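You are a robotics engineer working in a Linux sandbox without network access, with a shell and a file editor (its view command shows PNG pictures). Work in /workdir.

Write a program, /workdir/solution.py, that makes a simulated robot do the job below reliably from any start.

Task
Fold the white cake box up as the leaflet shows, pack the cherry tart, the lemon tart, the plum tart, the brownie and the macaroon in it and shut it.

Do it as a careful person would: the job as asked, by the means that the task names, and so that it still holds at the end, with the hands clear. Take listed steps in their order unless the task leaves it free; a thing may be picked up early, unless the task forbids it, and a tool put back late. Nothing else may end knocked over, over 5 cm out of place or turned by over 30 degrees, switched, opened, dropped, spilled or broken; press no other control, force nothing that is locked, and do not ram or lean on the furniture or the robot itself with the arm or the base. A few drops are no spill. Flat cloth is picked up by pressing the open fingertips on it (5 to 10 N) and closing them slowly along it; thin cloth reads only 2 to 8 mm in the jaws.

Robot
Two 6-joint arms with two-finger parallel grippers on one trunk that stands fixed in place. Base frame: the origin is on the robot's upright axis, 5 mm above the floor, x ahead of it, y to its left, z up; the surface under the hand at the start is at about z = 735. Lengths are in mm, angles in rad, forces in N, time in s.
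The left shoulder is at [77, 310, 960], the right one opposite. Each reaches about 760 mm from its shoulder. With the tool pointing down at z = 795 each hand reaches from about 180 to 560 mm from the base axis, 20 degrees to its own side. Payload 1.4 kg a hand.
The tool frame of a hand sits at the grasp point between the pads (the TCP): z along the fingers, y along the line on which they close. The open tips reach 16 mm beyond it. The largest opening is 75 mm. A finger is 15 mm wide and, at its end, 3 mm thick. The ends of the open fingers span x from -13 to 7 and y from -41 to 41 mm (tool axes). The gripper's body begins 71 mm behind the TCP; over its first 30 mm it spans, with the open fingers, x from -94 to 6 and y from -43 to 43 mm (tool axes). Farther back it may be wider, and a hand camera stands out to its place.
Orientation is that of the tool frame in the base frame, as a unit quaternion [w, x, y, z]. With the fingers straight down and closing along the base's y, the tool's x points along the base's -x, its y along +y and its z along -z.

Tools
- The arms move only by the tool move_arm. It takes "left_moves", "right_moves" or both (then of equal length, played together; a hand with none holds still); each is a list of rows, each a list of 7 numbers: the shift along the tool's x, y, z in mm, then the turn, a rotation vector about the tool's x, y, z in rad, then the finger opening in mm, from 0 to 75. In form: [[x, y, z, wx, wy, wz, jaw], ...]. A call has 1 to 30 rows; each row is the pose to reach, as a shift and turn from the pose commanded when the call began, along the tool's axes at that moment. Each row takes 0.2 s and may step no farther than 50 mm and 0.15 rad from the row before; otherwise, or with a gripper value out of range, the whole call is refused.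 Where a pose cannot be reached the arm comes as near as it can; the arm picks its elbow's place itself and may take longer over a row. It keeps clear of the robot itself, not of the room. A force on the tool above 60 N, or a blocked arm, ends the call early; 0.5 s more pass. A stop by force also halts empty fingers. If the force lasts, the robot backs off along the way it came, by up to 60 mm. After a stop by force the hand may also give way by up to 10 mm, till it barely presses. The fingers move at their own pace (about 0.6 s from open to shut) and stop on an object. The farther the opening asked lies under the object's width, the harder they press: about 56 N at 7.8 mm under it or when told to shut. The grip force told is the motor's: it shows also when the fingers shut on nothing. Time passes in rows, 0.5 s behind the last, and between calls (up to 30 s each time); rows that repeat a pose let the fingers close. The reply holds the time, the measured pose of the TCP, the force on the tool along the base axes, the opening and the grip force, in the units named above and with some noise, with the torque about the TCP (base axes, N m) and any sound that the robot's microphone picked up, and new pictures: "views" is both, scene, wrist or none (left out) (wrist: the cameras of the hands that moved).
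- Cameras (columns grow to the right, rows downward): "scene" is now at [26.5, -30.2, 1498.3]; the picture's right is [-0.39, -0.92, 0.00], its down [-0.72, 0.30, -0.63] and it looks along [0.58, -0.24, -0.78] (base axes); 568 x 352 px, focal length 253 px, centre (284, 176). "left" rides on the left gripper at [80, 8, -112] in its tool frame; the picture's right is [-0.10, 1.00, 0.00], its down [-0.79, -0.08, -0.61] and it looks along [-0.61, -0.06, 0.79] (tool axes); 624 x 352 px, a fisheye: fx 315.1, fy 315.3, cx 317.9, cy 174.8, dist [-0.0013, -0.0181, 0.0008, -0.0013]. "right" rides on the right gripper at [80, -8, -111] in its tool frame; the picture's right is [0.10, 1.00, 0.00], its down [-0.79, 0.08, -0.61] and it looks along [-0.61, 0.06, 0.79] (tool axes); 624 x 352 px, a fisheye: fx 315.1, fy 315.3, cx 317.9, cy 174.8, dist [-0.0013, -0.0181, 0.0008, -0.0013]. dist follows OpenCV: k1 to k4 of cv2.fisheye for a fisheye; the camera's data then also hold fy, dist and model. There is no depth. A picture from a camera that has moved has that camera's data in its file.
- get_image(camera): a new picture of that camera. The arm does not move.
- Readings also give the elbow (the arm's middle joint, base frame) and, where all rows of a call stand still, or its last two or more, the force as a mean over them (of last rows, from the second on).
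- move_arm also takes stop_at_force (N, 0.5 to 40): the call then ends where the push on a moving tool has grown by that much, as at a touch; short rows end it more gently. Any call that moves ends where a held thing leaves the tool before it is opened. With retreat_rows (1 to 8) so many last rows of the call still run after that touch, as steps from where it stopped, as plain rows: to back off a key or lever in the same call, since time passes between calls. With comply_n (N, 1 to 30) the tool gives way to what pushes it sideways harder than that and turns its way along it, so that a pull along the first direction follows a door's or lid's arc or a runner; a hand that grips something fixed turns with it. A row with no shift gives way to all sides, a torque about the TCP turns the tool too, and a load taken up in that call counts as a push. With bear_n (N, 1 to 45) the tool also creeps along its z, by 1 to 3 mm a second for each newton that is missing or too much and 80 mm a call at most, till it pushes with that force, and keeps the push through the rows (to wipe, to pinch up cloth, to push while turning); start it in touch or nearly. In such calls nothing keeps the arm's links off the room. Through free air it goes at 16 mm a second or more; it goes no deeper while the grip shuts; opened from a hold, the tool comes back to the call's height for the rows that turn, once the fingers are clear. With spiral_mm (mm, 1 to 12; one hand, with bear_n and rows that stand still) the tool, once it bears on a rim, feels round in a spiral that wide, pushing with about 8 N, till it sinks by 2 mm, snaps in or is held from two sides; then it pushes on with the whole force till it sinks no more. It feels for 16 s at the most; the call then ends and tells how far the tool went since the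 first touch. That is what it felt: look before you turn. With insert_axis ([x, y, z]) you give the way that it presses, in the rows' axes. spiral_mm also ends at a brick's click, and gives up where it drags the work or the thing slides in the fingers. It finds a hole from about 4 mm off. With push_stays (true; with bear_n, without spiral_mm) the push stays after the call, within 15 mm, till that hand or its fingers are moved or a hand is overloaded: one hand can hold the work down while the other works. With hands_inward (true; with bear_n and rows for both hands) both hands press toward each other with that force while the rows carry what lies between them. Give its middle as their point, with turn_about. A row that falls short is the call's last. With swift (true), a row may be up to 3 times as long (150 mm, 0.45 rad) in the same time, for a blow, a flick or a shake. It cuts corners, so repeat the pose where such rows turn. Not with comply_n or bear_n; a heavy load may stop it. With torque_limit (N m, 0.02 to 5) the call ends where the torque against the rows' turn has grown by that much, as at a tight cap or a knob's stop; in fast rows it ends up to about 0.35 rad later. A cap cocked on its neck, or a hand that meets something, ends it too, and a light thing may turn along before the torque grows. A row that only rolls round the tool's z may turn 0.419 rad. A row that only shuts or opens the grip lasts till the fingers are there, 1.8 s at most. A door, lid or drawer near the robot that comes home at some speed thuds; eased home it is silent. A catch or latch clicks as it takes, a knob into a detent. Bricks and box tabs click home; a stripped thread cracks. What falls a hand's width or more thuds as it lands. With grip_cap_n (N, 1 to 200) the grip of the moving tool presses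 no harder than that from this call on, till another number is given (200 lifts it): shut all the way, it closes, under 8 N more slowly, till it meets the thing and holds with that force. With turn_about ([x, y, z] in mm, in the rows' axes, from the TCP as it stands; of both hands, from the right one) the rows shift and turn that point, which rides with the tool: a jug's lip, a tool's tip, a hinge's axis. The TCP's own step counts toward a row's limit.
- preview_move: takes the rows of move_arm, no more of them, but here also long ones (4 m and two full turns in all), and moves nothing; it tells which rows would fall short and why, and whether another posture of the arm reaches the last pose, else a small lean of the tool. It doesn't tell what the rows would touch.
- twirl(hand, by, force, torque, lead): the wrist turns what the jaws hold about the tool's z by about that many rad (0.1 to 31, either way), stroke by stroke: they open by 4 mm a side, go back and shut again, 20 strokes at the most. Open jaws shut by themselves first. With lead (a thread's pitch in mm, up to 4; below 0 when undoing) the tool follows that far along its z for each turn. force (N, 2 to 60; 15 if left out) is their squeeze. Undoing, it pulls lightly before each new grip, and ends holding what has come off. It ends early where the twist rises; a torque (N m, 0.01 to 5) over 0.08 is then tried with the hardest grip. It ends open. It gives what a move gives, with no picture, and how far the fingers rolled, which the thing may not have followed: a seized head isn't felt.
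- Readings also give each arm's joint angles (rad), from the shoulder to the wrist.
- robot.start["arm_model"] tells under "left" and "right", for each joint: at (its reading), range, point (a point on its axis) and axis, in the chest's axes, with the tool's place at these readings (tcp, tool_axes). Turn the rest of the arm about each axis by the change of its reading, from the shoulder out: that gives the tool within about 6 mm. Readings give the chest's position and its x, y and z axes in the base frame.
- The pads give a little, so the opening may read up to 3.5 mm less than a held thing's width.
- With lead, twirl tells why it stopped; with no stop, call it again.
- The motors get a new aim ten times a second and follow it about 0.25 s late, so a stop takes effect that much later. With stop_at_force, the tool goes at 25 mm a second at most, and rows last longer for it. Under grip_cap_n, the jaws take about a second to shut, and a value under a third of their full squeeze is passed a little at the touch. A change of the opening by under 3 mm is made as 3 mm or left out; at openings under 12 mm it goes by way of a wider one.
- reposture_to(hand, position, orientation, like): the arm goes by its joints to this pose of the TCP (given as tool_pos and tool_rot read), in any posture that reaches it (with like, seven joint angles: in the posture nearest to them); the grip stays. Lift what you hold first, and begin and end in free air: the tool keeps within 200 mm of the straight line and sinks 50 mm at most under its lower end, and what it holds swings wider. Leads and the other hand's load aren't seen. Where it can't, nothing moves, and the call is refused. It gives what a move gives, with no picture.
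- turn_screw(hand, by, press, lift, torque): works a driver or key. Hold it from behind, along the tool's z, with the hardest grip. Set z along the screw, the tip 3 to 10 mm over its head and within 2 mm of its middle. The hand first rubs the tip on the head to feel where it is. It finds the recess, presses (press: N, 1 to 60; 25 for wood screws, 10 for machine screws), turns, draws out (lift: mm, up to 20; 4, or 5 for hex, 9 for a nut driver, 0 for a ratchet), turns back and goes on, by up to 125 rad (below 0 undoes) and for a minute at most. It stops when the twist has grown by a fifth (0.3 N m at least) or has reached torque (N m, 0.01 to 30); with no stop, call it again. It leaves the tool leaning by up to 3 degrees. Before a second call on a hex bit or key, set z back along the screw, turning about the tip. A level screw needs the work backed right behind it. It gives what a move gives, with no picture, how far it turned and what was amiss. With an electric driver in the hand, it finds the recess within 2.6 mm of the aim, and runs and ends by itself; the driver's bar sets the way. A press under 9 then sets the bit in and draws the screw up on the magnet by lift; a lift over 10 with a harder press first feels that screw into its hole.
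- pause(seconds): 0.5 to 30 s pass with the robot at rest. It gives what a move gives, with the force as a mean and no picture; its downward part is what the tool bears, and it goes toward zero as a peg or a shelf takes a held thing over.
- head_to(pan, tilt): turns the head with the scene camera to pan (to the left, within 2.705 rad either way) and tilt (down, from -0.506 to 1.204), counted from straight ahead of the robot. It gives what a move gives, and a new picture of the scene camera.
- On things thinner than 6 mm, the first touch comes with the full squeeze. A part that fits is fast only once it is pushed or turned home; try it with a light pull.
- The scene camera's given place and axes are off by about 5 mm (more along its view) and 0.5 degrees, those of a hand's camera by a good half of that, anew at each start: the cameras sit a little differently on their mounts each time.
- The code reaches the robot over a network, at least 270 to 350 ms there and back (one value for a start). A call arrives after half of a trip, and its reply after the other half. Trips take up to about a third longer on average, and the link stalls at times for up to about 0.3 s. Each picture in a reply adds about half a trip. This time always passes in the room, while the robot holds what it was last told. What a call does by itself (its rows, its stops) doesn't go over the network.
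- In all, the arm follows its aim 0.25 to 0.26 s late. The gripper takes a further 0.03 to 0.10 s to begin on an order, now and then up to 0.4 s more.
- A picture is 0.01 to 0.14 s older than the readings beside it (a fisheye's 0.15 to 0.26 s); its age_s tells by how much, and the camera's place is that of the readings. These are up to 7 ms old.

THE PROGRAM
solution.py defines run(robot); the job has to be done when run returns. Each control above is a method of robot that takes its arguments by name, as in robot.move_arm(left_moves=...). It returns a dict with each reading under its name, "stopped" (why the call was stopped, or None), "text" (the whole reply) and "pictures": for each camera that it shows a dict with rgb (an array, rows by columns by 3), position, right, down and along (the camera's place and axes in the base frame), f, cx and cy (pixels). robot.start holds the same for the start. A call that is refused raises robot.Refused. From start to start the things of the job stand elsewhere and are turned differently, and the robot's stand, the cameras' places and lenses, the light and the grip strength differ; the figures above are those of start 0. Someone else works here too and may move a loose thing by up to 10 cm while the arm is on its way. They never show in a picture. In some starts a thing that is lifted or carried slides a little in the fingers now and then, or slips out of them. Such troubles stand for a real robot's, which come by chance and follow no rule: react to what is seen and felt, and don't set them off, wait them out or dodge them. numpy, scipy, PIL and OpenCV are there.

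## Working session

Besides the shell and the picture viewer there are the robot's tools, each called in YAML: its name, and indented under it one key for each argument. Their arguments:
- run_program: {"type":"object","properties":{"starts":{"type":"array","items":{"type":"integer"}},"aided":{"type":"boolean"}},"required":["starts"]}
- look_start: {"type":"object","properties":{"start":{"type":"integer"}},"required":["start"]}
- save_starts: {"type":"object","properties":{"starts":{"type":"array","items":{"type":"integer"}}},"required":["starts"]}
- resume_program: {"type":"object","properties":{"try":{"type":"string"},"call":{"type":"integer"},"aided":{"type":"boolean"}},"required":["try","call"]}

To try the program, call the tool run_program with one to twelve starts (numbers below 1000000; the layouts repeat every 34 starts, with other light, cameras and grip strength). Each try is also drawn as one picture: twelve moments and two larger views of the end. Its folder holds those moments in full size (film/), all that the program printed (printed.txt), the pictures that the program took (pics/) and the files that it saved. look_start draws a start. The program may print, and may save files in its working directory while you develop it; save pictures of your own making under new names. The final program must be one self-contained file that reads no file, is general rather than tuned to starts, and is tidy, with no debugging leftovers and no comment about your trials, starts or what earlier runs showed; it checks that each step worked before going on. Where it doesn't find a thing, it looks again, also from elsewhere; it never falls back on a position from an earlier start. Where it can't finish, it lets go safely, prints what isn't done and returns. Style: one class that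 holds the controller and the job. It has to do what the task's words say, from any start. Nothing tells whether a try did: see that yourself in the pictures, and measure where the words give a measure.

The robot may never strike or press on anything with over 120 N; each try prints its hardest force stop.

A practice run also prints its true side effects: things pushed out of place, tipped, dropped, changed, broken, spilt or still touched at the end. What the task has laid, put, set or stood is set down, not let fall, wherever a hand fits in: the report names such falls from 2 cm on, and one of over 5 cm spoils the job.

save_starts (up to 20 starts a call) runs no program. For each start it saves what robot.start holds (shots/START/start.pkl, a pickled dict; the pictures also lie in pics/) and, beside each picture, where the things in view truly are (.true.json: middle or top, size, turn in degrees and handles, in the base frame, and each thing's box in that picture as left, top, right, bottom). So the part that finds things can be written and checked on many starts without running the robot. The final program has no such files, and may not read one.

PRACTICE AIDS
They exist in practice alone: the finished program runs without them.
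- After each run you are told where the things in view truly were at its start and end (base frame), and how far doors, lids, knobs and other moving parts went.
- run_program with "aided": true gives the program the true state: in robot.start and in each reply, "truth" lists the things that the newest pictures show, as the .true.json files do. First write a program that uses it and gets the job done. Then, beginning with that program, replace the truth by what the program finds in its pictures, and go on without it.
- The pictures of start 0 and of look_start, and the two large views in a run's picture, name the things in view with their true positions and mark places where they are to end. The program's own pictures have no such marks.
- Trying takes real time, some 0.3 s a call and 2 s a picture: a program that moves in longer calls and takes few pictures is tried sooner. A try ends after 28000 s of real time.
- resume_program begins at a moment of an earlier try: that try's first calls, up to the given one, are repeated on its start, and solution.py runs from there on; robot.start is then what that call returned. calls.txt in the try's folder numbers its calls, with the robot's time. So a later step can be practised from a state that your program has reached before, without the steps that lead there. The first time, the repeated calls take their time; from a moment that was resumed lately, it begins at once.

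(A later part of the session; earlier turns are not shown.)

```bash
cd /workdir && dev/nt.sh 105_29; python3 dev/truetip.py 105_29 | cut -d' ' -f1,4,10-
```

```text
170 16 -1.9M-5w59g17=0 -1.7M-5w58g12=13g17 -2.2M0w61g9=0d4 -2.2M-2w59g14=12g16
182 20 -1.4M-2w62g10=0d4 -1.5M-4w62g17=15g18d4 -2.1M-1w60g14=0 -2.2M-2w59g16=13g16
194 24 -1.0M-4w63g7=13g11 -1.0M-3w64g17=13g17 -2.0M-1w61g8=0d5 -2.0M1w61g16=13g17d4
206 30 -0.4M-7w64g8=0d6 -0.5M-2w63g18=14g17d4 -1.3M-3w62g15=0d6 -1.5M-4w60g23=14g18d4
206 END t 843 cpu 3
160 P16 seen [[-26,5],[31,10]] 5.4 q0.71 0
163 P16 seen [[-29,5],[31,11]] 5.2 q0.75 13
166 P16 seen [[-30,4],[23,9]] 5.1 q0.77 0
169 P16 seen [[-29,5],[31,10]] 4.9 q0.69 12
172 P20 seen [[-32,4],[23,9]] 5.4 q0.71 0
175 P20 seen [[-33,4],[31,10]] 5.3 q0.70 15
178 P20 seen [[-29,4],[24,8]] 4.8 q0.68 0
181 P20 seen [[-30,4],[31,10]] 5.1 q0.69 13
184 P24 seen [[-32,4],[32,10]] 5.0 q0.74 13
187 P24 seen [[-34,4],[32,10]] 4.6 q0.70 13
190 P24 seen [[-28,4],[29,9]] 5.3 q0.72 0
193 P24 seen [[-30,3],[32,9]] 4.7 q0.71 13
196 P30 seen [[-32,3],[21,7]] 4.3 q0.72 0
199 P30 seen [[-32,4],[32,9]] 4.3 q0.69 14
202 P30 seen [[-30,4],[30,9]] 5.0 q0.69 0
205 P30 seen [[-29,4],[32,9]] 4.7 q0.65 14
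```

```bash
cd /workdir && python3 - <<'E'
import re
p='dev/p4_fold.py'; s=open(p).read()
s=s.replace("""        firm = low and name != 'top' and self.off_trunk(hand, at(tilt, 75, press=PRESS + 6, share=share)) > 2
        pressing = partial(at, press=PRESS + 6 * firm)
""","""        pressing = partial(at, press=PRESS)
""")
s=s.replace("grip=(8 if name == 'top' else 13 + 3 * low)","grip=(8 if name == 'top' else 22 if low else 13)")
open(p,'w').write(s)
E
cat dev/e_l0.py > dev/e_x.py && cat >> dev/e_x.py <<'E'
def exp(s):
    for name,st in (('wingR',Stance('right',-1,-25,22)),('wingL',Stance('right',-1,0,0))):
        above(s,name,st)
        for _ in range(2): s.say(name,*[trial(s,name,st,.6,cap,24,inset=35) for cap in (16,22,30)])
    steps=CakeBoxPacker.steps(s)
    for i in (9,10,11): steps[i].do(s.make_room(steps[i:]))
E
dev/mk.sh dev/e_x.py runs/090_start31 176
```

```text
(no output)
```

resume_program:
  try: "090_start31"
  call: 176
  aided: true

```text
start 31: the program ran to its end; ended at 966 s after 67 calls; force stops 0; side effects: none; picture: runs/106_start31/film.png
truly, at the start (base frame, mm): white cake box middle [410.0, -6.0, 733.0], turned -164.0 degrees; cherry tart middle [317.0, 404.0, 754.0], turned 107.0 degrees; white cake box inside top [411.0, -7.0, 734.0], turned -164.0 degrees; lemon tart middle [339.0, 327.0, 754.0], turned 144.0 degrees; plum tart middle [361.0, 250.0, 754.0], turned -179.0 degrees; brownie middle [255.0, 349.0, 755.0], turned 115.0 degrees; macaroon middle [280.0, 262.0, 756.0], turned 107.0 degrees; white cake box right front ear middle [268.0, 67.0, 733.0], turned to 0.0 degrees (shut 90.0, open 0.0); white cake box right side middle [297.0, -38.0, 733.0], turned to 0.0 degrees (shut 90.0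, open 0.0); white cake box front wall middle [381.0, 97.0, 733.0], turned to -0.0 degrees (shut 90.0, open 0.0); white cake box wall top middle [374.0, 120.0, 733.0], turned to -0.0 degrees (shut 90.0, open 0.0); white cake box inner wall middle [368.0, 143.0, 733.0], turned to 0.0 degrees (shut 90.0, open 0.0); white cake box right back ear middle [327.0, -140.0, 733.0], turned to 0.0 degrees (shut 90.0, open 0.0); cooling board middle [304.0, 316.0, 737.0], turned -163.0 degrees; white cake box back wall middle [440.0, -109.0, 733.0], turned to -0.0 degrees (shut 90.0, open 0.0); white cake box left front ear middle [493.0, 131.0, 733.0], turned to 0.0 degrees (shut 90.0, open 0.0)
truly, at the end (base frame, mm): white cake box middle [438.0, -88.0, 733.0], turned -177.0 degrees; cherry tart middle [317.0, 404.0, 754.0], turned 107.0 degrees; white cake box inside top [438.0, -90.0, 734.0], turned -177.0 degrees; lemon tart middle [339.0, 327.0, 754.0], turned 144.0 degrees; plum tart middle [361.0, 250.0, 754.0], turned -179.0 degrees; brownie middle [255.0, 349.0, 755.0], turned 115.0 degrees; macaroon middle [280.0, 262.0, 756.0], turned 107.0 degrees; white cake box left lid wing middle [558.0, -293.0, 733.0], turned to 1.9 degrees (shut 90.0, open 0.0); white cake box lid middle [451.0, -297.0, 733.0], turned to 0.0 degrees (shut 90.0, open 0.0); white cake box left back ear middle [517.0, -168.0, 754.0], turned to 87.5 degrees (shut 90.0, open 0.0); white cake box lid flap middle [457.0, -394.0, 733.0], turned to 0.1 degrees (shut 90.0, open 0.0); white cake box back wall middle [444.0, -195.0, 733.0], turned to -0.0 degrees (shut 90.0, open 0.0); white cake box right lid wing middle [357.0, -305.0, 748.0], turned to 81.6 degrees (shut 90.0, open 0.0); white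 cake box right back ear middle [370.0, -176.0, 753.0], turned to 88.0 degrees (shut 90.0, open 0.0); white cake box left side middle [535.0, -82.0, 753.0], turned to 88.4 degrees (shut 90.0, open 0.0); white cake box right side middle [341.0, -94.0, 753.0], turned to 89.1 degrees (shut 90.0, open 0.0)
truly, parts that move: white cake box right front ear turns from 90 (shut) to 0 (open) degrees: 0 at the start, -25.5 to 148 on the way, 89.5 at the end; white cake box right side turns from 90 (shut) to 0 (open) degrees: 0 at the start, 0 to 147.2 on the way, 89.1 at the end; white cake box front wall turns from 90 (shut) to 0 (open) degrees: -0 at the start, -0.1 to 89.9 on the way, 89.4 at the end; white cake box wall top turns from 90 (shut) to 0 (open) degrees: -0 at the start, -0 to 122.2 on the way, 80.7 at the end; white cake box inner wall turns from 90 (shut) to 0 (open) degrees: 0 at the start, 0 to 108.1 on the way, 98.2 at the end; white cake box right back ear turns from 90 (shut) to 0 (open) degrees: 0 at the start, -25.8 to 167.1 on the way, 88 at the end; white cake box back wall turns from 90 (shut) to 0 (open) degrees: -0 at the start, -1 to 0.1 on the way, -0 at the end; white cake box left front ear turns from 90 (shut) to 0 (open) degrees: 0 at the start, -11.7 to 149.6 on the way, 89.5 at the end
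```

```bash
cd /workdir && dev/nt.sh 106_31
```

```text
188 wingR -1.1M-6w64g13=0d4 -1.2M-12w60g20=14g18d4 -1.2M-12w60g17=14g17
197 wingR -1.0M-4w67g10=12g12d6 -2.7M-19w71g20=0 -2.8M-19w67g27=18g17d4
199 see 0.71 
208 wingL -2.9M1w62g12=0d5 -3.0M-1w59g17=0d4 -2.9M-3w58g6=0d5
217 wingL -2.6M-3w57g6=0d6 -3.0M3w56g2=14g18d4 -2.6M-3w58g7=14g19d5
217 FOLD THE RIGHT WING IN r-1/-25/22 room 5 cpu 0
219 see 0.91 moved [3.8 -1.8 -0.5] 
220 bend wingR plan 75 jaw 39 w 39 g 6.6
221 see 0.91 wingR=35 
223 bend wingR plan 158 jaw 15 w 17 g 0.0
224 see 0.87 wingR=83 
224 SLIDE [434.9 -96.7 192.6] -> [430. -75. 185.]
224 grip (sideR r+1/0/0) 13 of 13
229 see 0.82 moved [3.3 0.5 -0.1] 
229 FOLD THE LEFT WING IN r+1/0/0 room 30 cpu 3
231 see 0.73 moved [-0.9 3.7 -0.3] 
233 bend wingL plan 75 jaw 39 w 38 g 0.1
234 see 0.73 wingL=0 moved [3.9 -1. 0.4] 
236 bend wingL plan 75 jaw 39 w 38 g 0.1
237 see 0.77 wingL=1 moved [3.7 0.2 0.2] 
239 bend wingL plan 76 jaw 38 w 38 g 0.0
240 see 0.78 wingL=1 moved [3.8 0.3 0.3] 
242 bend wingL plan 76 jaw 38 w 37 g 0.0
243 see 0.80 wingL=1 
243 EXC Trouble('a flap springs back too far') ['fold_flap:1164']
243 END t 965 cpu 12
```

```bash
cd /workdir && python3 dev/truetip.py 106_31; rm -f /tmp/*.png; python3 dev/ov.py 2 1 106_31:R:204,207,213,216
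```

```text
181 wingR out-0.9 P24 goal -24 read [[-18,2],[35,7]] 5.4 seen [[-33,5],[21,9]] 4.0 q1.00 0
184 wingR out-0.9 P24 goal -28 read [[-14,2],[46,9]] 6.8 seen [[-29,5],[30,11]] 5.4 q1.00 14
187 wingR out-0.9 P24 goal -26 read [[-11,2],[45,9]] 7.2 seen [[-26,6],[30,11]] 5.1 q1.00 14
190 wingR out-0.9 P24 goal -32 read [[-21,2],[47,9]] 5.9 seen [[-38,5],[31,11]] 4.2 q1.00 12
193 wingR out-0.9 P24 goal -24 read [[-23,2],[29,6]] 4.2 seen [[-36,5],[16,7]] 2.6 q1.00 0
196 wingR out-0.9 P24 goal -28 read [[-16,2],[45,9]] 6.7 seen [[-31,6],[30,11]] 5.2 q1.00 18
201 wingL out1.0 P24 goal -25 read [[-27,1],[27,5]] 4.2 seen [[-31,3],[23,7]] 4.5 q0.61 0
204 wingL out1.0 P24 goal -25 read [[-25,2],[30,6]] 5.0 seen [[-26,3],[28,9]] 5.5 q0.62 0
207 wingL out1.0 P24 goal -24 read [[-17,2],[35,7]] 5.6 seen [[-21,3],[31,8]] 5.4 q0.76 0
210 wingL out1.0 P24 goal -24 read [[-21,2],[33,6]] 5.1 seen [[-26,2],[28,7]] 5.2 q0.74 0
213 wingL out1.0 P24 goal -26 read [[-21,1],[36,7]] 5.4 seen [[-25,2],[32,8]] 5.5 q0.74 14
216 wingL out1.0 P24 goal -26 read [[-20,1],[37,7]] 5.7 seen [[-24,3],[32,8]] 5.4 q0.74 14
```

View /tmp/a.png

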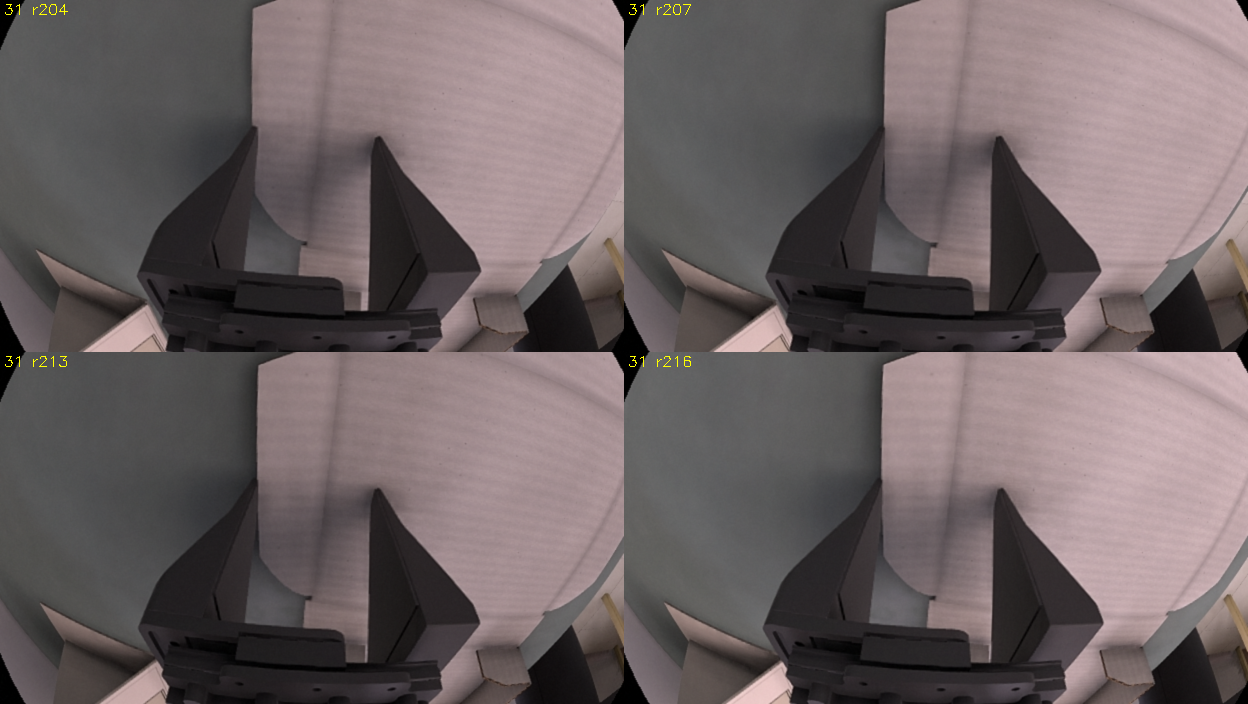

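```bash
cd /workdir && cat > dev/e_l0.py <<'E'
def trial(s,name,st,cap,t0=-3.5,t1=1.5,n=6,sh0=.4,sh1=.2,P=24,rows=2,first=4):
    h=st.hand; s.loosen(**{name:(0,.1)}); fr=s.crease(name); F=inverse(fr); L=s.profile(name)[0]; inset=min(36,68-L); W=inset+L
    def at(t,jaw,z=0,P=0,sh=0): return s.astride(fr,st,inset,t,75,z,P,sh)._replace(jaw=jaw)
    ways=[at(0,75,10),at(t0,75,5),at(t0,75,-1)._replace(speed=30),at(t0,75,0,P,sh0),at(t0,75,0,P,sh0),at(t0,W-first,0,P,sh0)]
    for k in range(n*rows):
        f=k/(n*rows-1); ways.append(at(t0+(t1-t0)*f,W-first-3.1*(k//rows),0,P,sh0+(sh1-sh0)*f))
    r=s.move(**{h:ways+[at(4,ways[-1].jaw,0,P)]},grip=cap,views='wrist',speed=45)
    o=f"{s.truth[name]['now']:.0f}" if s.tt[name]==s.ncall else '?'
    o+=f"w{r[h+'_gripper_width']:.0f}g{r[h+'_grasp_force']:.0f}" if r[h+'_grasp_force']>2 else ''
    n=len(s.lines); s.see(s.move(**{h:[at(3,75,0,P)]*3+[at(0,75,0,8),at(0,75,3),at(0,75,60)]},hold=2,grip=200,views='wrist')); s.lines=s.lines[:n]
    d=(F@s.crease(name))[1,3]
    return o+(f'd{d:.0f}' if abs(d)>6 else '')
def above(s,name,st):
    s.calibrate(st.hand); s.park(OTHER[st.hand]); s.hover(st.hand,lambda:s.astride(s.crease(name),st,27,0,75,58))
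E
cat dev/e_l0.py > dev/e_x.py && cat >> dev/e_x.py <<'E'
def exp(s):
    for name,st in (('wingL',Stance('right',-1,0,0)),('wingR',Stance('right',-1,-25,22))):
        above(s,name,st)
        for cap in (16,22,30): s.say(name,cap,*[trial(s,name,st,cap) for _ in range(4)])
E
dev/mk.sh dev/e_x.py runs/090_start31 176
```

```text
(no output)
```

resume_program:
  try: "090_start31"
  call: 176
  aided: true

```text
start 31: the program ran to its end; ended at 965 s after 53 calls; force stops 0; side effects: none; picture: runs/107_start31/film.png
truly, at the start (base frame, mm): white cake box middle [410.0, -6.0, 733.0], turned -164.0 degrees; cherry tart middle [317.0, 404.0, 754.0], turned 107.0 degrees; white cake box inside top [411.0, -7.0, 734.0], turned -164.0 degrees; lemon tart middle [339.0, 327.0, 754.0], turned 144.0 degrees; plum tart middle [361.0, 250.0, 754.0], turned -179.0 degrees; brownie middle [255.0, 349.0, 755.0], turned 115.0 degrees; macaroon middle [280.0, 262.0, 756.0], turned 107.0 degrees; white cake box right front ear middle [268.0, 67.0, 733.0], turned to 0.0 degrees (shut 90.0, open 0.0); white cake box right side middle [297.0, -38.0, 733.0], turned to 0.0 degrees (shut 90.0, open 0.0); white cake box front wall middle [381.0, 97.0, 733.0], turned to -0.0 degrees (shut 90.0, open 0.0); white cake box wall top middle [374.0, 120.0, 733.0], turned to -0.0 degrees (shut 90.0, open 0.0); white cake box inner wall middle [368.0, 143.0, 733.0], turned to 0.0 degrees (shut 90.0, open 0.0); white cake box right back ear middle [327.0, -140.0, 733.0], turned to 0.0 degrees (shut 90.0, open 0.0); cooling board middle [304.0, 316.0, 737.0], turned -163.0 degrees; white cake box back wall middle [440.0, -109.0, 733.0], turned to -0.0 degrees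 (shut 90.0, open 0.0); white cake box left front ear middle [493.0, 131.0, 733.0], turned to 0.0 degrees (shut 90.0, open 0.0)
truly, at the end (base frame, mm): white cake box middle [406.0, -114.0, 733.0], turned -173.0 degrees; cherry tart middle [317.0, 404.0, 754.0], turned 107.0 degrees; white cake box inside top [406.0, -115.0, 734.0], turned -173.0 degrees; lemon tart middle [339.0, 327.0, 754.0], turned 144.0 degrees; plum tart middle [361.0, 250.0, 754.0], turned -179.0 degrees; brownie middle [255.0, 349.0, 755.0], turned 115.0 degrees; macaroon middle [280.0, 262.0, 756.0], turned 107.0 degrees; white cake box right lid wing middle [326.0, -337.0, 733.0], turned to 0.1 degrees (shut 90.0, open 0.0); white cake box lid middle [432.0, -321.0, 733.0], turned to 0.0 degrees (shut 90.0, open 0.0); white cake box lid flap middle [444.0, -418.0, 733.0], turned to 0.2 degrees (shut 90.0, open 0.0); white cake box right back ear middle [343.0, -206.0, 754.0], turned to 88.0 degrees (shut 90.0, open 0.0); white cake box back wall middle [419.0, -220.0, 733.0], turned to -0.1 degrees (shut 90.0, open 0.0); white cake box left lid wing middle [539.0, -311.0, 733.0], turned to 0.6 degrees (shut 90.0, open 0.0); white cake box left back ear middle [490.0, -188.0, 754.0], turned to 87.5 degrees (shut 90.0, open 0.0); white cake box right side middle [310.0, -126.0, 753.0], turned to 88.4 degrees (shut 90.0, open 0.0); white cake box left side middle [502.0, -102.0, 753.0], turned to 88.4 degrees (shut 90.0, open 0.0)
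truly, parts that move: white cake box right front ear turns from 90 (shut) to 0 (open) degrees: 0 at the start, 0 to 0 on the way, 0 at the end; white cake box right side turns from 90 (shut) to 0 (open) degrees: 0 at the start, 0 to 88.4 on the way, 88.4 at the end; white cake box front wall turns from 90 (shut) to 0 (open) degrees: -0 at the start, -0 to 89.3 on the way, 89.3 at the end; white cake box wall top turns from 90 (shut) to 0 (open) degrees: -0 at the start, -0 to 80.6 on the way, 80.6 at the end; white cake box inner wall turns from 90 (shut) to 0 (open) degrees: 0 at the start, 0 to 98.2 on the way, 98.2 at the end; white cake box right back ear turns from 90 (shut) to 0 (open) degrees: 0 at the start, 0 to 88 on the way, 88 at the end; white cake box back wall turns from 90 (shut) to 0 (open) degrees: -0 at the start, -0.1 to -0 on the way, -0.1 at the end; white cake box left front ear turns from 90 (shut) to 0 (open) degrees: 0 at the start, 0 to 0 on the way, 0 at the end
```

```bash
cd /workdir && dev/nt.sh 107_31
```

```text
187 wingL 16 0 0 0 0
195 wingL 22 0 0 0 0
203 wingL 30 0 0 1 1
205 see 0.94 moved [6.2 -2.6 -0.6] 
213 wingR 16 0 0 12w62g12 0
221 wingR 22 14w62g18 14w62g18 14w58g17 14w63g18
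229 wingR 30 14w52g18 0 14w56g18 13w63g18
229 END t 964 cpu 4
```

```bash
cd /workdir && cat dev/e_l0.py > dev/e_x.py && cat >> dev/e_x.py <<'E'
def exp(s):
    name,st='wingL',Stance('right',-1,0,0); h='right'
    above(s,name,st)
    for t0,sh in ((-3.5,.4),(-5.5,.6)):
        s.loosen(**{name:(0,.1)}); fr=s.crease(name); inset=35.5; W=68; P=24
        def at(t,jaw,z=0,P=0,sh=0): return s.astride(fr,st,inset,t,75,z,P,sh)._replace(jaw=jaw)
        s.move(right=[at(0,75,10),at(t0,75,5),at(t0,75,-1)._replace(speed=30),at(t0,75,0,P,sh)],hold=2,views='wrist',grip=22)
        for k in range(7):
            r=s.move(right=[at(t0+k,W-4-3.1*min(k,5),0,P,sh)],hold=1,views='wrist'); s.say(r['right_gripper_width'],r['right_grasp_force'],(fr[:3,:3].T@r['right_ft_force']).round(),(fr[:3,:3].T@r['right_moment'])[0].round(2))
        s.see(s.move(**{h:[at(3,75,0,P)]*3+[at(0,75,0,8),at(0,75,3),at(0,75,60)]},hold=2,grip=200,views='wrist'))
E
dev/mk.sh dev/e_x.py runs/090_start31 176
```

```text
(no output)
```

resume_program:
  try: "090_start31"
  call: 176
  aided: true

```text
start 31: the program ran to its end; ended at 754 s after 21 calls; force stops 0; side effects: none; picture: runs/108_start31/film.png
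truly, at the start (base frame, mm): white cake box middle [410.0, -6.0, 733.0], turned -164.0 degrees; cherry tart middle [317.0, 404.0, 754.0], turned 107.0 degrees; white cake box inside top [411.0, -7.0, 734.0], turned -164.0 degrees; lemon tart middle [339.0, 327.0, 754.0], turned 144.0 degrees; plum tart middle [361.0, 250.0, 754.0], turned -179.0 degrees; brownie middle [255.0, 349.0, 755.0], turned 115.0 degrees; macaroon middle [280.0, 262.0, 756.0], turned 107.0 degrees; white cake box right front ear middle [268.0, 67.0, 733.0], turned to 0.0 degrees (shut 90.0, open 0.0); white cake box right side middle [297.0, -38.0, 733.0], turned to 0.0 degrees (shut 90.0, open 0.0); white cake box front wall middle [381.0, 97.0, 733.0], turned to -0.0 degrees (shut 90.0, open 0.0); white cake box wall top middle [374.0, 120.0, 733.0], turned to -0.0 degrees (shut 90.0, open 0.0); white cake box inner wall middle [368.0, 143.0, 733.0], turned to 0.0 degrees (shut 90.0, open 0.0); white cake box right back ear middle [327.0, -140.0, 733.0], turned to 0.0 degrees (shut 90.0, open 0.0); cooling board middle [304.0, 316.0, 737.0], turned -163.0 degrees; white cake box back wall middle [440.0, -109.0, 733.0], turned to -0.0 degrees (shut 90.0, open 0.0); white cake box left front ear middle [493.0, 131.0, 733.0], turned to 0.0 degrees (shut 90.0, open 0.0)
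truly, at the end (base frame, mm): white cake box middle [419.0, -105.0, 733.0], turned -170.0 degrees; cherry tart middle [317.0, 404.0, 754.0], turned 107.0 degrees; white cake box inside top [419.0, -107.0, 734.0], turned -170.0 degrees; lemon tart middle [339.0, 327.0, 754.0], turned 144.0 degrees; plum tart middle [361.0, 250.0, 754.0], turned -179.0 degrees; brownie middle [255.0, 349.0, 755.0], turned 115.0 degrees; macaroon middle [280.0, 262.0, 756.0], turned 107.0 degrees; white cake box left lid wing middle [561.0, -295.0, 733.0], turned to 0.2 degrees (shut 90.0, open 0.0); white cake box lid middle [455.0, -311.0, 733.0], turned to 0.0 degrees (shut 90.0, open 0.0); white cake box left back ear middle [506.0, -175.0, 754.0], turned to 87.5 degrees (shut 90.0, open 0.0); white cake box lid flap middle [471.0, -407.0, 733.0], turned to 0.1 degrees (shut 90.0, open 0.0); white cake box back wall middle [437.0, -211.0, 733.0], turned to -0.0 degrees (shut 90.0, open 0.0); white cake box left side middle [514.0, -88.0, 753.0], turned to 88.4 degrees (shut 90.0, open 0.0); white cake box right lid wing middle [349.0, -332.0, 733.0], turned to 0.0 degrees (shut 90.0, open 0.0); white cake box right back ear middle [360.0, -200.0, 754.0], turned to 88.0 degrees (shut 90.0, open 0.0); white cake box right side middle [323.0, -121.0, 753.0], turned to 88.4 degrees (shut 90.0, open 0.0)
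truly, parts that move: white cake box right front ear turns from 90 (shut) to 0 (open) degrees: 0 at the start, 0 to 0 on the way, 0 at the end; white cake box right side turns from 90 (shut) to 0 (open) degrees: 0 at the start, 0 to 88.4 on the way, 88.4 at the end; white cake box front wall turns from 90 (shut) to 0 (open) degrees: -0 at the start, -0 to 89.3 on the way, 89.3 at the end; white cake box wall top turns from 90 (shut) to 0 (open) degrees: -0 at the start, -0 to 80.6 on the way, 80.6 at the end; white cake box inner wall turns from 90 (shut) to 0 (open) degrees: 0 at the start, 0 to 98.2 on the way, 98.2 at the end; white cake box right back ear turns from 90 (shut) to 0 (open) degrees: 0 at the start, 0 to 88 on the way, 88 at the end; white cake box back wall turns from 90 (shut) to 0 (open) degrees: -0 at the start, -0 to -0 on the way, -0 at the end; white cake box left front ear turns from 90 (shut) to 0 (open) degrees: 0 at the start, 0 to 0 on the way, 0 at the end
```

```bash
cd /workdir && join <(python3 dev/truetip.py 108_31 | cut -d' ' -f1,7-) <(dev/nt.sh 108_31); cat dev/zoom.py
```

```text
181 read [[-28,2],[39,-2]] -2.9 seen [[-31,0],[36,-3]] -2.9 q0.72 0 64.6 0.0 [-2. -8. 29.] 1.33
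182 read [[-27,1],[36,-1]] -1.7 seen [[-30,0],[33,-2]] -1.7 q0.75 0 60.7 0.1 [-1. 3. 28.] -0.57
183 read [[-27,0],[34,-1]] -0.9 seen [[-30,0],[30,-1]] -0.6 q0.74 0 57.7 0.8 [-1. 1. 26.] -0.42
184 read [[-27,0],[31,0]] -0.2 seen [[-31,0],[26,0]] 0.3 q0.74 0 54.8 0.1 [-1. 0. 28.] -0.43
185 read [[-26,0],[28,1]] 0.7 seen [[-30,0],[24,1]] 1.1 q0.75 0 51.8 0.3 [-0. -0. 27.] -0.3
186 read [[-26,0],[25,1]] 1.0 seen [[-30,-1],[21,0]] 1.1 q0.74 0 48.8 0.1 [-1. 0. 27.] -0.31
187 read [[-25,0],[26,2]] 2.4 seen [[-24,3],[27,5]] 2.7 q0.71 0 48.7 0.2 [0. -0. 27.] -0.19
190 read [[-30,4],[37,-2]] -5.1 seen [[-20,6],[47,0]] -5.0 q0.81 0 64.8 0.1 [-2. -3. 29.] 1.34
191 read [[-25,2],[38,-2]] -3.8 seen [[-23,1],[40,-3]] -3.6 q0.75 0 60.1 0.0 [-0. -3. 29.] 1.22
192 read [[-22,1],[37,-1]] -2.2 seen [[-20,0],[39,-2]] -2.0 q0.72 0 57.1 0.1 [-0. 3. 28.] -0.44
193 read [[-22,1],[35,0]] -1.4 seen [[-21,0],[36,-1]] -1.1 q0.73 0 54.0 0.0 [-0. 3. 28.] -0.37
194 read [[-21,1],[32,0]] -0.8 seen [[-21,0],[33,0]] -0.3 q0.74 0 51.0 0.1 [0. 3. 27.] -0.33
195 read [[-21,0],[29,0]] -0.2 seen [[-22,0],[29,0]] 0.4 q0.72 0 47.9 0.1 [0. 2. 27.] -0.27
196 read [[-21,0],[30,1]] 1.3 seen [[-21,0],[30,1]] 1.9 q0.72 0 47.8 0.1 [-1. -0. 28.] -0.26
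"""zoom.py RUN cam x0 y0 x1 y1 k cols calls..."""
import sys; sys.path.insert(0,'/workdir/dev')
from logs import *
L=load(runs(sys.argv[1].replace('_','_start'))[0]); by={e['n']:r for _,r,e in L if e}
x0,y0,x1,y1=map(int,sys.argv[3:7]); ns=list(map(int,sys.argv[9:]))
sheet([by[n]['pictures'][sys.argv[2]]['rgb'][y0:y1,x0:x1] for n in ns],int(sys.argv[8]),k=float(sys.argv[7]),labels=ns)
```

```bash
cd /workdir && cat > dev/e_l0.py <<'E'
def trial(s,name,st,cap=30,t=-5.5,sh=.5,P=24,dt=.5):
    h=st.hand; s.loosen(**{name:(0,.1)}); fr=s.crease(name); F=inverse(fr); L=s.profile(name)[0]; inset=min(36,68-L); W=inset+L
    def at(t,jaw,z=0,P=0,sh=0): return s.astride(fr,st,inset,t,75,z,P,sh)._replace(jaw=jaw)
    def M(): return fr[:3,0]@s.reading[h+'_moment']
    s.move(**{h:[at(0,75,15),at(t,75,10),at(t,75,2)._replace(speed=30),at(t,75,0,P,sh)]},hold=1); Ms=[M()]
    while Ms[-1]>max(Ms)-.5 and t<1: t+=dt; s.move(**{h:[at(t,75,0,P,sh)]}); Ms.append(M())
    o=f"{[int(m*10) for m in Ms]}".replace(' ','')
    for jaw in W-np.array([4,8,12]):
        r=s.move(**{h:[at(t,jaw,0,P,sh)]},hold=1,grip=cap); o+=f"g{r[h+'_grasp_force']:.0f}M{M()*10:.0f}"
        if r[h+'_grasp_force']>9: break
    r=s.move(**{h:[at(t+.5,jaw-3.1,0,P,sh),at(t+1,jaw-3.1,0,P,sh),at(t+1.5,jaw-6.2,0,P,sh),at(t+3,jaw-6.2,0,P,sh/2),at(4,jaw-6.2,0,P)]},views='wrist',speed=45)
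    o+=f"={s.truth[name]['now']:.0f}" if s.tt[name]==s.ncall else '?'
    o+=f"w{r[h+'_gripper_width']:.0f}g{r[h+'_grasp_force']:.0f}" if r[h+'_grasp_force']>2 else ''
    n=len(s.lines); s.see(s.move(**{h:[at(3,75,0,P)]*3+[at(0,75,0,8),at(0,75,3),at(0,75,60)]},hold=2,grip=200,views='wrist')); s.lines=s.lines[:n]
    d=(F@s.crease(name))[1,3]
    return o+(f'd{d:.0f}' if abs(d)>6 else '')
def above(s,name,st):
    s.calibrate(st.hand); s.park(OTHER[st.hand]); s.hover(st.hand,lambda:s.astride(s.crease(name),st,27,0,75,58))
E
cat dev/e_l0.py > dev/e_x.py && cat >> dev/e_x.py <<'E'
def exp(s):
    for name,st in (('wingL',Stance('right',-1,0,0)),('wingL',Stance('right',1,0,0)),('wingR',Stance('right',-1,-25,22)),('flap',None)):
        st=st or s.flap_stance(name)[1]; above(s,name,st)
        s.say(name,*[trial(s,name,st) for _ in range(3)])
E
dev/mk.sh dev/e_x.py runs/090_start31 176
```

```text
(no output)
```

resume_program:
  try: "090_start31"
  call: 176
  aided: true

```text
start 31: the program ran to its end; ended at 785 s after 40 calls; force stops 0; side effects: none; picture: runs/109_start31/film.png
truly, at the start (base frame, mm): white cake box middle [410.0, -6.0, 733.0], turned -164.0 degrees; cherry tart middle [317.0, 404.0, 754.0], turned 107.0 degrees; white cake box inside top [411.0, -7.0, 734.0], turned -164.0 degrees; lemon tart middle [339.0, 327.0, 754.0], turned 144.0 degrees; plum tart middle [361.0, 250.0, 754.0], turned -179.0 degrees; brownie middle [255.0, 349.0, 755.0], turned 115.0 degrees; macaroon middle [280.0, 262.0, 756.0], turned 107.0 degrees; white cake box right front ear middle [268.0, 67.0, 733.0], turned to 0.0 degrees (shut 90.0, open 0.0); white cake box right side middle [297.0, -38.0, 733.0], turned to 0.0 degrees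 (shut 90.0, open 0.0); white cake box front wall middle [381.0, 97.0, 733.0], turned to -0.0 degrees (shut 90.0, open 0.0); white cake box wall top middle [374.0, 120.0, 733.0], turned to -0.0 degrees (shut 90.0, open 0.0); white cake box inner wall middle [368.0, 143.0, 733.0], turned to 0.0 degrees (shut 90.0, open 0.0); white cake box right back ear middle [327.0, -140.0, 733.0], turned to 0.0 degrees (shut 90.0, open 0.0); cooling board middle [304.0, 316.0, 737.0], turned -163.0 degrees; white cake box back wall middle [440.0, -109.0, 733.0], turned to -0.0 degrees (shut 90.0, open 0.0); white cake box left front ear middle [493.0, 131.0, 733.0], turned to 0.0 degrees (shut 90.0, open 0.0)
truly, at the end (base frame, mm): white cake box middle [427.0, -104.0, 733.0], turned -170.0 degrees; cherry tart middle [317.0, 404.0, 754.0], turned 107.0 degrees; white cake box inside top [427.0, -106.0, 734.0], turned -170.0 degrees; lemon tart middle [339.0, 327.0, 754.0], turned 144.0 degrees; plum tart middle [361.0, 250.0, 754.0], turned -179.0 degrees; brownie middle [255.0, 349.0, 755.0], turned 115.0 degrees; macaroon middle [280.0, 262.0, 756.0], turned 107.0 degrees; white cake box left lid wing middle [571.0, -293.0, 733.0], turned to 0.2 degrees (shut 90.0, open 0.0); white cake box lid middle [464.0, -310.0, 733.0], turned to 0.0 degrees (shut 90.0, open 0.0); white cake box left back ear middle [514.0, -174.0, 754.0], turned to 87.5 degrees (shut 90.0, open 0.0); white cake box lid flap middle [482.0, -406.0, 733.0], turned to 0.1 degrees (shut 90.0, open 0.0); white cake box back wall middle [446.0, -210.0, 733.0], turned to -0.0 degrees (shut 90.0, open 0.0); white cake box left side middle [522.0, -86.0, 753.0], turned to 88.4 degrees (shut 90.0, open 0.0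); white cake box right lid wing middle [359.0, -332.0, 733.0], turned to 0.1 degrees (shut 90.0, open 0.0); white cake box right back ear middle [369.0, -200.0, 754.0], turned to 88.0 degrees (shut 90.0, open 0.0); white cake box right side middle [331.0, -121.0, 753.0], turned to 88.4 degrees (shut 90.0, open 0.0)
truly, parts that move: white cake box right front ear turns from 90 (shut) to 0 (open) degrees: 0 at the start, 0 to 0 on the way, 0 at the end; white cake box right side turns from 90 (shut) to 0 (open) degrees: 0 at the start, 0 to 88.4 on the way, 88.4 at the end; white cake box front wall turns from 90 (shut) to 0 (open) degrees: -0 at the start, -0 to 89.3 on the way, 89.3 at the end; white cake box wall top turns from 90 (shut) to 0 (open) degrees: -0 at the start, -0 to 80.6 on the way, 80.6 at the end; white cake box inner wall turns from 90 (shut) to 0 (open) degrees: 0 at the start, 0 to 98.2 on the way, 98.2 at the end; white cake box right back ear turns from 90 (shut) to 0 (open) degrees: 0 at the start, 0 to 88 on the way, 88 at the end; white cake box back wall turns from 90 (shut) to 0 (open) degrees: -0 at the start, -0.1 to -0 on the way, -0 at the end; white cake box left front ear turns from 90 (shut) to 0 (open) degrees: 0 at the start, 0 to 0 on the way, 0 at the end
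```

```bash
cd /workdir && W=250 dev/nt.sh 109_31
```

```text
214 wingL [15,14,12,14,13,13,8]g0M12g12M-6=14w57g20 [14,13,13,13,13,13,-7]g0M7g4M-1g21M-3=0 [13,12,13,14,13,13,-6]g7M1g5M2g11M4=0
216 see 0.78 moved [1.1 4.5 -0.9] 
216 EXC Trouble('the right arm cannot reach a pose') ['trial:2080', 'move:438', 'aims:423']
216 END t 784 cpu 2
```

```bash
cd /workdir && cat dev/e_l0.py > dev/e_x.py && cat >> dev/e_x.py <<'E'
def exp(s):
    name,st='wingL',Stance('right',-1,0,0); h='right'
    above(s,name,st)
    for t,cap,first,step in ((-2.5,30,12,0),(-2.5,30,12,3.1),(-2.5,16,25,0),(-1.5,30,6,0),(-1.5,16,25,0)):
        s.loosen(**{name:(0,.1)}); fr=s.crease(name); inset=35.5; W=68; P=24; sh=.5
        def at(t,jaw,z=0,P=0,sh=0): return s.astride(fr,st,inset,t,75,z,P,sh)._replace(jaw=jaw)
        def o(r): return f"w{r['right_gripper_width']:.0f}g{r['right_grasp_force']:.0f}M{10*(fr[:3,:3].T@r['right_moment'])[0]:.0f}F{(fr[:3,:3].T@r['right_ft_force'])[1]:.0f}"+(f"={s.truth[name]['now']:.1f}" if s.tt[name]==s.ncall else '')
        out=[o(s.move(right=[at(0,75,10),at(t,75,5),at(t,75,-1)._replace(speed=30),at(t,75,0,P,sh)],hold=2,grip=cap))]
        for k in range(6):
            out.append(o(s.move(right=[at(t+.7*k,W-first-step*(k//2),0,P,sh)],hold=3*(k==0),views='wrist')))
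        s.say(*out)
        s.see(s.move(**{h:[at(3,75,0,P)]*3+[at(0,75,0,8),at(0,75,3),at(0,75,60)]},hold=2,grip=200,views='wrist'))
E
dev/mk.sh dev/e_x.py runs/090_start31 176
```

```text
(no output)
```

resume_program:
  try: "090_start31"
  call: 176
  aided: true

```text
start 31: the program ran to its end; ended at 791 s after 43 calls; force stops 0; side effects: none; picture: runs/110_start31/film.png
truly, at the start (base frame, mm): white cake box middle [410.0, -6.0, 733.0], turned -164.0 degrees; cherry tart middle [317.0, 404.0, 754.0], turned 107.0 degrees; white cake box inside top [411.0, -7.0, 734.0], turned -164.0 degrees; lemon tart middle [339.0, 327.0, 754.0], turned 144.0 degrees; plum tart middle [361.0, 250.0, 754.0], turned -179.0 degrees; brownie middle [255.0, 349.0, 755.0], turned 115.0 degrees; macaroon middle [280.0, 262.0, 756.0], turned 107.0 degrees; white cake box right front ear middle [268.0, 67.0, 733.0], turned to 0.0 degrees (shut 90.0, open 0.0); white cake box right side middle [297.0, -38.0, 733.0], turned to 0.0 degrees (shut 90.0, open 0.0); white cake box front wall middle [381.0, 97.0, 733.0], turned to -0.0 degrees (shut 90.0, open 0.0); white cake box wall top middle [374.0, 120.0, 733.0], turned to -0.0 degrees (shut 90.0, open 0.0); white cake box inner wall middle [368.0, 143.0, 733.0], turned to 0.0 degrees (shut 90.0, open 0.0); white cake box right back ear middle [327.0, -140.0, 733.0], turned to 0.0 degrees (shut 90.0, open 0.0); cooling board middle [304.0, 316.0, 737.0], turned -163.0 degrees; white cake box back wall middle [440.0, -109.0, 733.0], turned to -0.0 degrees (shut 90.0, open 0.0); white cake box left front ear middle [493.0, 131.0, 733.0], turned to 0.0 degrees (shut 90.0, open 0.0)
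truly, at the end (base frame, mm): white cake box middle [434.0, -104.0, 733.0], turned -169.0 degrees; cherry tart middle [317.0, 404.0, 754.0], turned 107.0 degrees; white cake box inside top [434.0, -106.0, 734.0], turned -169.0 degrees; lemon tart middle [339.0, 327.0, 754.0], turned 144.0 degrees; plum tart middle [361.0, 250.0, 754.0], turned -179.0 degrees; brownie middle [255.0, 349.0, 755.0], turned 115.0 degrees; macaroon middle [280.0, 262.0, 756.0], turned 107.0 degrees; white cake box left lid wing middle [580.0, -291.0, 733.0], turned to 0.2 degrees (shut 90.0, open 0.0); white cake box lid middle [474.0, -309.0, 733.0], turned to 0.0 degrees (shut 90.0, open 0.0); white cake box left back ear middle [522.0, -172.0, 754.0], turned to 87.5 degrees (shut 90.0, open 0.0); white cake box lid flap middle [493.0, -405.0, 733.0], turned to 0.1 degrees (shut 90.0, open 0.0); white cake box back wall middle [454.0, -209.0, 733.0], turned to -0.0 degrees (shut 90.0, open 0.0); white cake box right lid wing middle [369.0, -333.0, 733.0], turned to 0.1 degrees (shut 90.0, open 0.0); white cake box right back ear middle [377.0, -201.0, 754.0], turned to 88.0 degrees (shut 90.0, open 0.0); white cake box left side middle [529.0, -85.0, 753.0], turned to 88.4 degrees (shut 90.0, open 0.0); white cake box right side middle [338.0, -123.0, 753.0], turned to 88.4 degrees (shut 90.0, open 0.0)
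truly, parts that move: white cake box right front ear turns from 90 (shut) to 0 (open) degrees: 0 at the start, 0 to 0 on the way, 0 at the end; white cake box right side turns from 90 (shut) to 0 (open) degrees: 0 at the start, 0 to 88.4 on the way, 88.4 at the end; white cake box front wall turns from 90 (shut) to 0 (open) degrees: -0 at the start, -0 to 89.3 on the way, 89.3 at the end; white cake box wall top turns from 90 (shut) to 0 (open) degrees: -0 at the start, -0 to 80.6 on the way, 80.6 at the end; white cake box inner wall turns from 90 (shut) to 0 (open) degrees: 0 at the start, 0 to 98.2 on the way, 98.2 at the end; white cake box right back ear turns from 90 (shut) to 0 (open) degrees: 0 at the start, 0 to 88 on the way, 88 at the end; white cake box back wall turns from 90 (shut) to 0 (open) degrees: -0 at the start, -0.1 to -0 on the way, -0 at the end; white cake box left front ear turns from 90 (shut) to 0 (open) degrees: 0 at the start, 0 to 0 on the way, 0 at the end
```

```bash
cd /workdir && W=250 dev/nt.sh 110_31 | grep -v see
```

```text
186 w74g0M14F-8=0.0 w59g16M-4F1=0.8 w59g16M-5F4=2.6 w58g15M-5F4=4.3 w58g15M-5F3=5.5 w58g14M-6F4=7.2 w58g14M-6F3=8.2
194 w74g0M15F-5=0.4 w59g16M-2F-3=0.3 w58g16M-5F4=1.9 w55g16M-5F1=3.7 w55g16M-5F1=5.7 w53g15M-5F3=7.4 w53g15M-5F3=8.5
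202 w74g0M14F-5=0.4 w63g10M4F-5=0.3 w62g16M-5F2=2.6 w62g16M-6F3=4.2 w62g15M-6F4=5.6 w62g15M-7F5=7.4 w62g14M-7F3=9.1
210 w75g0M-6F1=0.3 w65g16M-0F-3=0.1 w65g15M-7F5=1.9 w65g15M-7F5=3.6 w65g15M-7F4=5.6 w65g15M-7F4=6.8 w65g14M-7F4=8.5
218 w75g0M-7F2=0.3 w66g16M-6F4=0.8 w66g15M-6F4=2.8 w65g15M-7F3=3.9 w65g15M-7F3=5.5 w65g14M-7F4=7.4 w65g14M-7F3=9.5
219 END t 791 cpu 2
```

```bash
cd /workdir && cat dev/e_l0.py > dev/e_x.py && cat >> dev/e_x.py <<'E'
def exp(s):
    name,st='wingL',Stance('right',-1,0,0); h='right'
    above(s,name,st)
    for t,cap,first,step,dt in ((-2,16,25,0,1.5),(-2,22,25,0,1.5),(-2,30,10,3.1,1.5),(-2,16,25,0,4.5),(-2,22,25,0,4.5),(-2,30,10,3.1,4.5),(-2,16,25,0,9),(-2,22,25,0,9),(-2,30,10,3.1,9)):
        s.loosen(**{name:(0,.1)}); fr=s.crease(name); inset=35.5; W=68; P=24; sh=.5
        def at(t,jaw,z=0,P=0,sh=0): return s.astride(fr,st,inset,t,75,z,P,sh)._replace(jaw=jaw)
        def o(r): return f"w{r['right_gripper_width']:.0f}g{r['right_grasp_force']:.0f}"+(f"={s.truth[name]['now']:.0f}" if s.tt[name]==s.ncall else f"M{10*(fr[:3,:3].T@r['right_moment'])[0]:.0f}")
        out=[o(s.move(right=[at(0,75,10),at(t,75,5),at(t,75,-1)._replace(speed=30),at(t,75,0,P,sh),at(t,75,0,P,sh),at(t,W-first,0,P,sh)],hold=5,grip=cap))]
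        for k in range(1,int(9/dt)+1):
            out.append(o(s.move(right=[at(t+dt*k,W-first-step*((k+1)//2),0,P,sh)],views='wrist',speed=45)))
        s.say(cap,dt,*out)
        s.see(s.move(**{h:[at(3,75,0,P)]*3+[at(0,75,0,8),at(0,75,3),at(0,75,60)]},hold=2,grip=200,views='wrist'))
E
dev/mk.sh dev/e_x.py runs/090_start31 176
```

```text
(no output)
```

resume_program:
  try: "090_start31"
  call: 176
  aided: true

```text
start 31: the program ran to its end; ended at 855 s after 48 calls; force stops 0; side effects: none; picture: runs/111_start31/film.png
truly, at the start (base frame, mm): white cake box middle [410.0, -6.0, 733.0], turned -164.0 degrees; cherry tart middle [317.0, 404.0, 754.0], turned 107.0 degrees; white cake box inside top [411.0, -7.0, 734.0], turned -164.0 degrees; lemon tart middle [339.0, 327.0, 754.0], turned 144.0 degrees; plum tart middle [361.0, 250.0, 754.0], turned -179.0 degrees; brownie middle [255.0, 349.0, 755.0], turned 115.0 degrees; macaroon middle [280.0, 262.0, 756.0], turned 107.0 degrees; white cake box right front ear middle [268.0, 67.0, 733.0], turned to 0.0 degrees (shut 90.0, open 0.0); white cake box right side middle [297.0, -38.0, 733.0], turned to 0.0 degrees (shut 90.0, open 0.0); white cake box front wall middle [381.0, 97.0, 733.0], turned to -0.0 degrees (shut 90.0, open 0.0); white cake box wall top middle [374.0, 120.0, 733.0], turned to -0.0 degrees (shut 90.0, open 0.0); white cake box inner wall middle [368.0, 143.0, 733.0], turned to 0.0 degrees (shut 90.0, open 0.0); white cake box right back ear middle [327.0, -140.0, 733.0], turned to 0.0 degrees (shut 90.0, open 0.0); cooling board middle [304.0, 316.0, 737.0], turned -163.0 degrees; white cake box back wall middle [440.0, -109.0, 733.0], turned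 to -0.0 degrees (shut 90.0, open 0.0); white cake box left front ear middle [493.0, 131.0, 733.0], turned to 0.0 degrees (shut 90.0, open 0.0)
truly, at the end (base frame, mm): white cake box middle [443.0, -101.0, 733.0], turned -169.0 degrees; cherry tart middle [317.0, 404.0, 754.0], turned 107.0 degrees; white cake box inside top [443.0, -103.0, 734.0], turned -169.0 degrees; lemon tart middle [339.0, 327.0, 754.0], turned 144.0 degrees; plum tart middle [361.0, 250.0, 754.0], turned -179.0 degrees; brownie middle [255.0, 349.0, 755.0], turned 115.0 degrees; macaroon middle [280.0, 262.0, 756.0], turned 107.0 degrees; white cake box left lid wing middle [588.0, -289.0, 736.0], turned to 13.6 degrees (shut 90.0, open 0.0); white cake box lid middle [482.0, -306.0, 733.0], turned to 0.0 degrees (shut 90.0, open 0.0); white cake box left back ear middle [531.0, -170.0, 754.0], turned to 87.5 degrees (shut 90.0, open 0.0); white cake box lid flap middle [501.0, -402.0, 733.0], turned to 0.1 degrees (shut 90.0, open 0.0); white cake box back wall middle [463.0, -206.0, 733.0], turned to -0.0 degrees (shut 90.0, open 0.0); white cake box right lid wing middle [377.0, -330.0, 733.0], turned to 0.1 degrees (shut 90.0, open 0.0); white cake box right back ear middle [386.0, -198.0, 754.0], turned to 88.0 degrees (shut 90.0, open 0.0); white cake box left side middle [538.0, -83.0, 753.0], turned to 88.4 degrees (shut 90.0, open 0.0); white cake box right side middle [347.0, -119.0, 753.0], turned to 88.4 degrees (shut 90.0, open 0.0)
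truly, parts that move: white cake box right front ear turns from 90 (shut) to 0 (open) degrees: 0 at the start, 0 to 0 on the way, 0 at the end; white cake box right side turns from 90 (shut) to 0 (open) degrees: 0 at the start, 0 to 88.4 on the way, 88.4 at the end; white cake box front wall turns from 90 (shut) to 0 (open) degrees: -0 at the start, -0 to 89.3 on the way, 89.3 at the end; white cake box wall top turns from 90 (shut) to 0 (open) degrees: -0 at the start, -0 to 80.6 on the way, 80.6 at the end; white cake box inner wall turns from 90 (shut) to 0 (open) degrees: 0 at the start, 0 to 98.2 on the way, 98.2 at the end; white cake box right back ear turns from 90 (shut) to 0 (open) degrees: 0 at the start, 0 to 88 on the way, 88 at the end; white cake box back wall turns from 90 (shut) to 0 (open) degrees: -0 at the start, -0.1 to -0 on the way, -0 at the end; white cake box left front ear turns from 90 (shut) to 0 (open) degrees: 0 at the start, 0 to 0 on the way, 0 at the end
```

```bash
cd /workdir && W=250 dev/nt.sh 111_31 | grep -v see
```

```text
186 16 1.5 w67g11=0 w66g11=4 w66g10=7 w66g15=10 w66g14=13 w50g0=0 w44g0=0
194 22 1.5 w62g20=0 w62g20=3 w62g20=7 w62g18=10 w61g21=13 w61g20=16 w61g19=19
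202 30 1.5 w60g15=6 w58g15=7 w58g14=10 w55g17=13 w55g16=16 w52g12=18 w52g10=21
206 16 4.5 w64g13=5 w64g12=13 w63g15=22
210 22 4.5 w65g18=9 w64g19=20 w63g18=30
214 30 4.5 w60g13=10 w57g13=21 w56g8=30
217 16 9 w63g13=11 w61g16=31
220 22 9 w61g18=12 w55g12=33
223 30 9 w59g7=13 w57g11=34
224 END t 855 cpu 2
```

```bash
cd /workdir && python3 - <<'E'
p='dev/p4_fold.py'; s=open(p).read()
a=s.index("    def bend(self"); b=s.index("    def unbend(")
s=s[:a]+'''    def level_on(self, hand, make, axis):
        """Rolls a pressing hand from its outer fingertip towards the inner one. Returns the tilt at which both bear."""
        most = -np.inf
        for tilt in np.arange(HEEL, 1.5, .7):
            moment = axis @ self.move(**{hand: [make(tilt)]})[hand + '_moment']
            most = max(most, moment)
            if moment < most - .6:
                return tilt - .35
        return HEEL + 1 if most < 0 else -2.

    def bend(self, name, stance, target, misses=0):
        """One stroke on a flap, which stays held. Returns the angle planned and the maker of the waypoints.

        A low flap is lifted by friction on its edge, so the outer fingertip starts on the table and the pinch is kept firm.
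        The top of the front wall is pinched gently, or the crease next to it would bend in its stead.
        """
        def plan():
            length, start, extent, height = self.profile(name)
            inset = min(48. if name == 'front' else 36., 68 - extent)
            path = self.stroke(length, inset, max(0., start), target + start - self.angle(name))
            at = partial(self.astride, self.crease(name), stance, inset)
            return path, inset, at, at(0, 75, max(height + 20, 58))

        hand, flat = stance.hand, name != 'front' and self.angle(name) < FLAT
        low = flat or name not in ('front', 'top') and self.angle(name) < 20
        if np.linalg.norm(gap(self.goal[hand].pose, plan()[3].pose) * [1, 1, .3, 100, 100, 100]) > 25:
            self.hover(hand, lambda: plan()[3])
        path, inset, at, above = plan()
        firm = low and name != 'top' and self.off_trunk(hand, at(HEEL, 75, press=PRESS + 6, share=.5)) > 2
        pressing, width, spare = partial(at, press=PRESS + 6 * firm), path[0][1], inset - 7 if low else 9
        if flat:
            self.move(**{hand: [above, at(HEEL, 75, 10), at(HEEL, 75, 2)._replace(speed=30), pressing(HEEL, 75, share=.5)]}, speed=100)
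            tilt = self.level_on(hand, partial(pressing, jaw=75, share=.5), self.crease(name)[:3, 0])
            ways = [pressing(tilt + more, 75, share=.5)._replace(jaw=width - spare) for more in (0, 0, 0, 0, 0, 0, 1, 2.5)]
            path = [point for point in path if point[0] > tilt + 3.5 or point is path[0]]
        else:
            ways = [above._replace(speed=100), at(0, 75, 5)._replace(speed=100), at(0, 75, -1)._replace(speed=30), pressing(0, 75),
                    *[pressing(0, width)._replace(jaw=width - spare)] * 5]
        _, last_jaw, last_angle = path[-1]
        reached = last_angle - path[0][2] + self.angle(name)
        through = reached > target - 3
        for step, jaw, angle in path[1:]:
            pinch = jaw - spare * (angle < last_angle - 5 or not through)
            ways.append(pressing(step, jaw)._replace(jaw=float(np.clip(pinch, last_jaw * through, 75))))
        grip = {'top': 9, 'front': 13}.get(name, 22 if low else 15) * (1, 1.2, .82)[misses % 3]
        self.move(**{hand: ways}, speed=45, hold=8 if through else 1, grip=grip)
        return reached, at

'''+s[b:]
s=s.replace("self.astride(frame, stance, 22, -4, 75, press=PRESS, share=SHARE)","self.astride(frame, stance, 22, HEEL, 75, press=PRESS, share=.5)")
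open(p,'w').write(s)
p='dev/p0_head.py'; s=open(p).read()
a=s.index("# A stroke presses"); b=s.index("# For each kind of flap")
s=s[:a]+'''# A stroke presses this hard (N) and rolls the hand from HEEL to TILT. A crease keeps the share SET of what it was bent
# beyond FLEX. A flap counts as flat below FLAT, and its edge slides on a finger beyond STEEP (degrees).
PRESS, HEEL, TILT, SET, FLEX, FLAT, STEEP = 24., -5.5, 32., .62, 14., 8., 96.

'''+s[b:]
open(p,'w').write(s)
p='dev/dbg.py'; s=open(p).read()
s=s.replace("""    def find_fingertips(s,h,p):""","""    def level_on(s,h,make,axis):
        n=len(s.log); t=super().level_on(h,make,axis); s.say(f'  level {t:.1f} P{-make(0).push[2]:.0f}',','.join(f"{10*axis@r[h+'_moment']:.0f}" for _,r,_ in s.log[n:])); return t
    def find_fingertips(s,h,p):""")
open(p,'w').write(s)
p='dev/fl.py'; s=open(p).read()
a=s.index("        m=re.search(r'catch"); b=s.index("        m=re.search(r'bend")
s=s[:a]+"""        m=re.search(r'level (\\S+) P(\\d+) (\\S+)',l)
        if m: M=m[3].split(','); out+=f' ({m[1]} P{m[2]} {M[0]}:{M[-1]})'.replace(' P30','')
"""+s[b:]
open(p,'w').write(s)
E
grep -n "_moment" dev/fake.py | head -3; grep -n SHARE dev/p[0-9]*.py; dev/part.sh 090_31 176 'right wing' 'the flap'
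```

```text
(no output)
```

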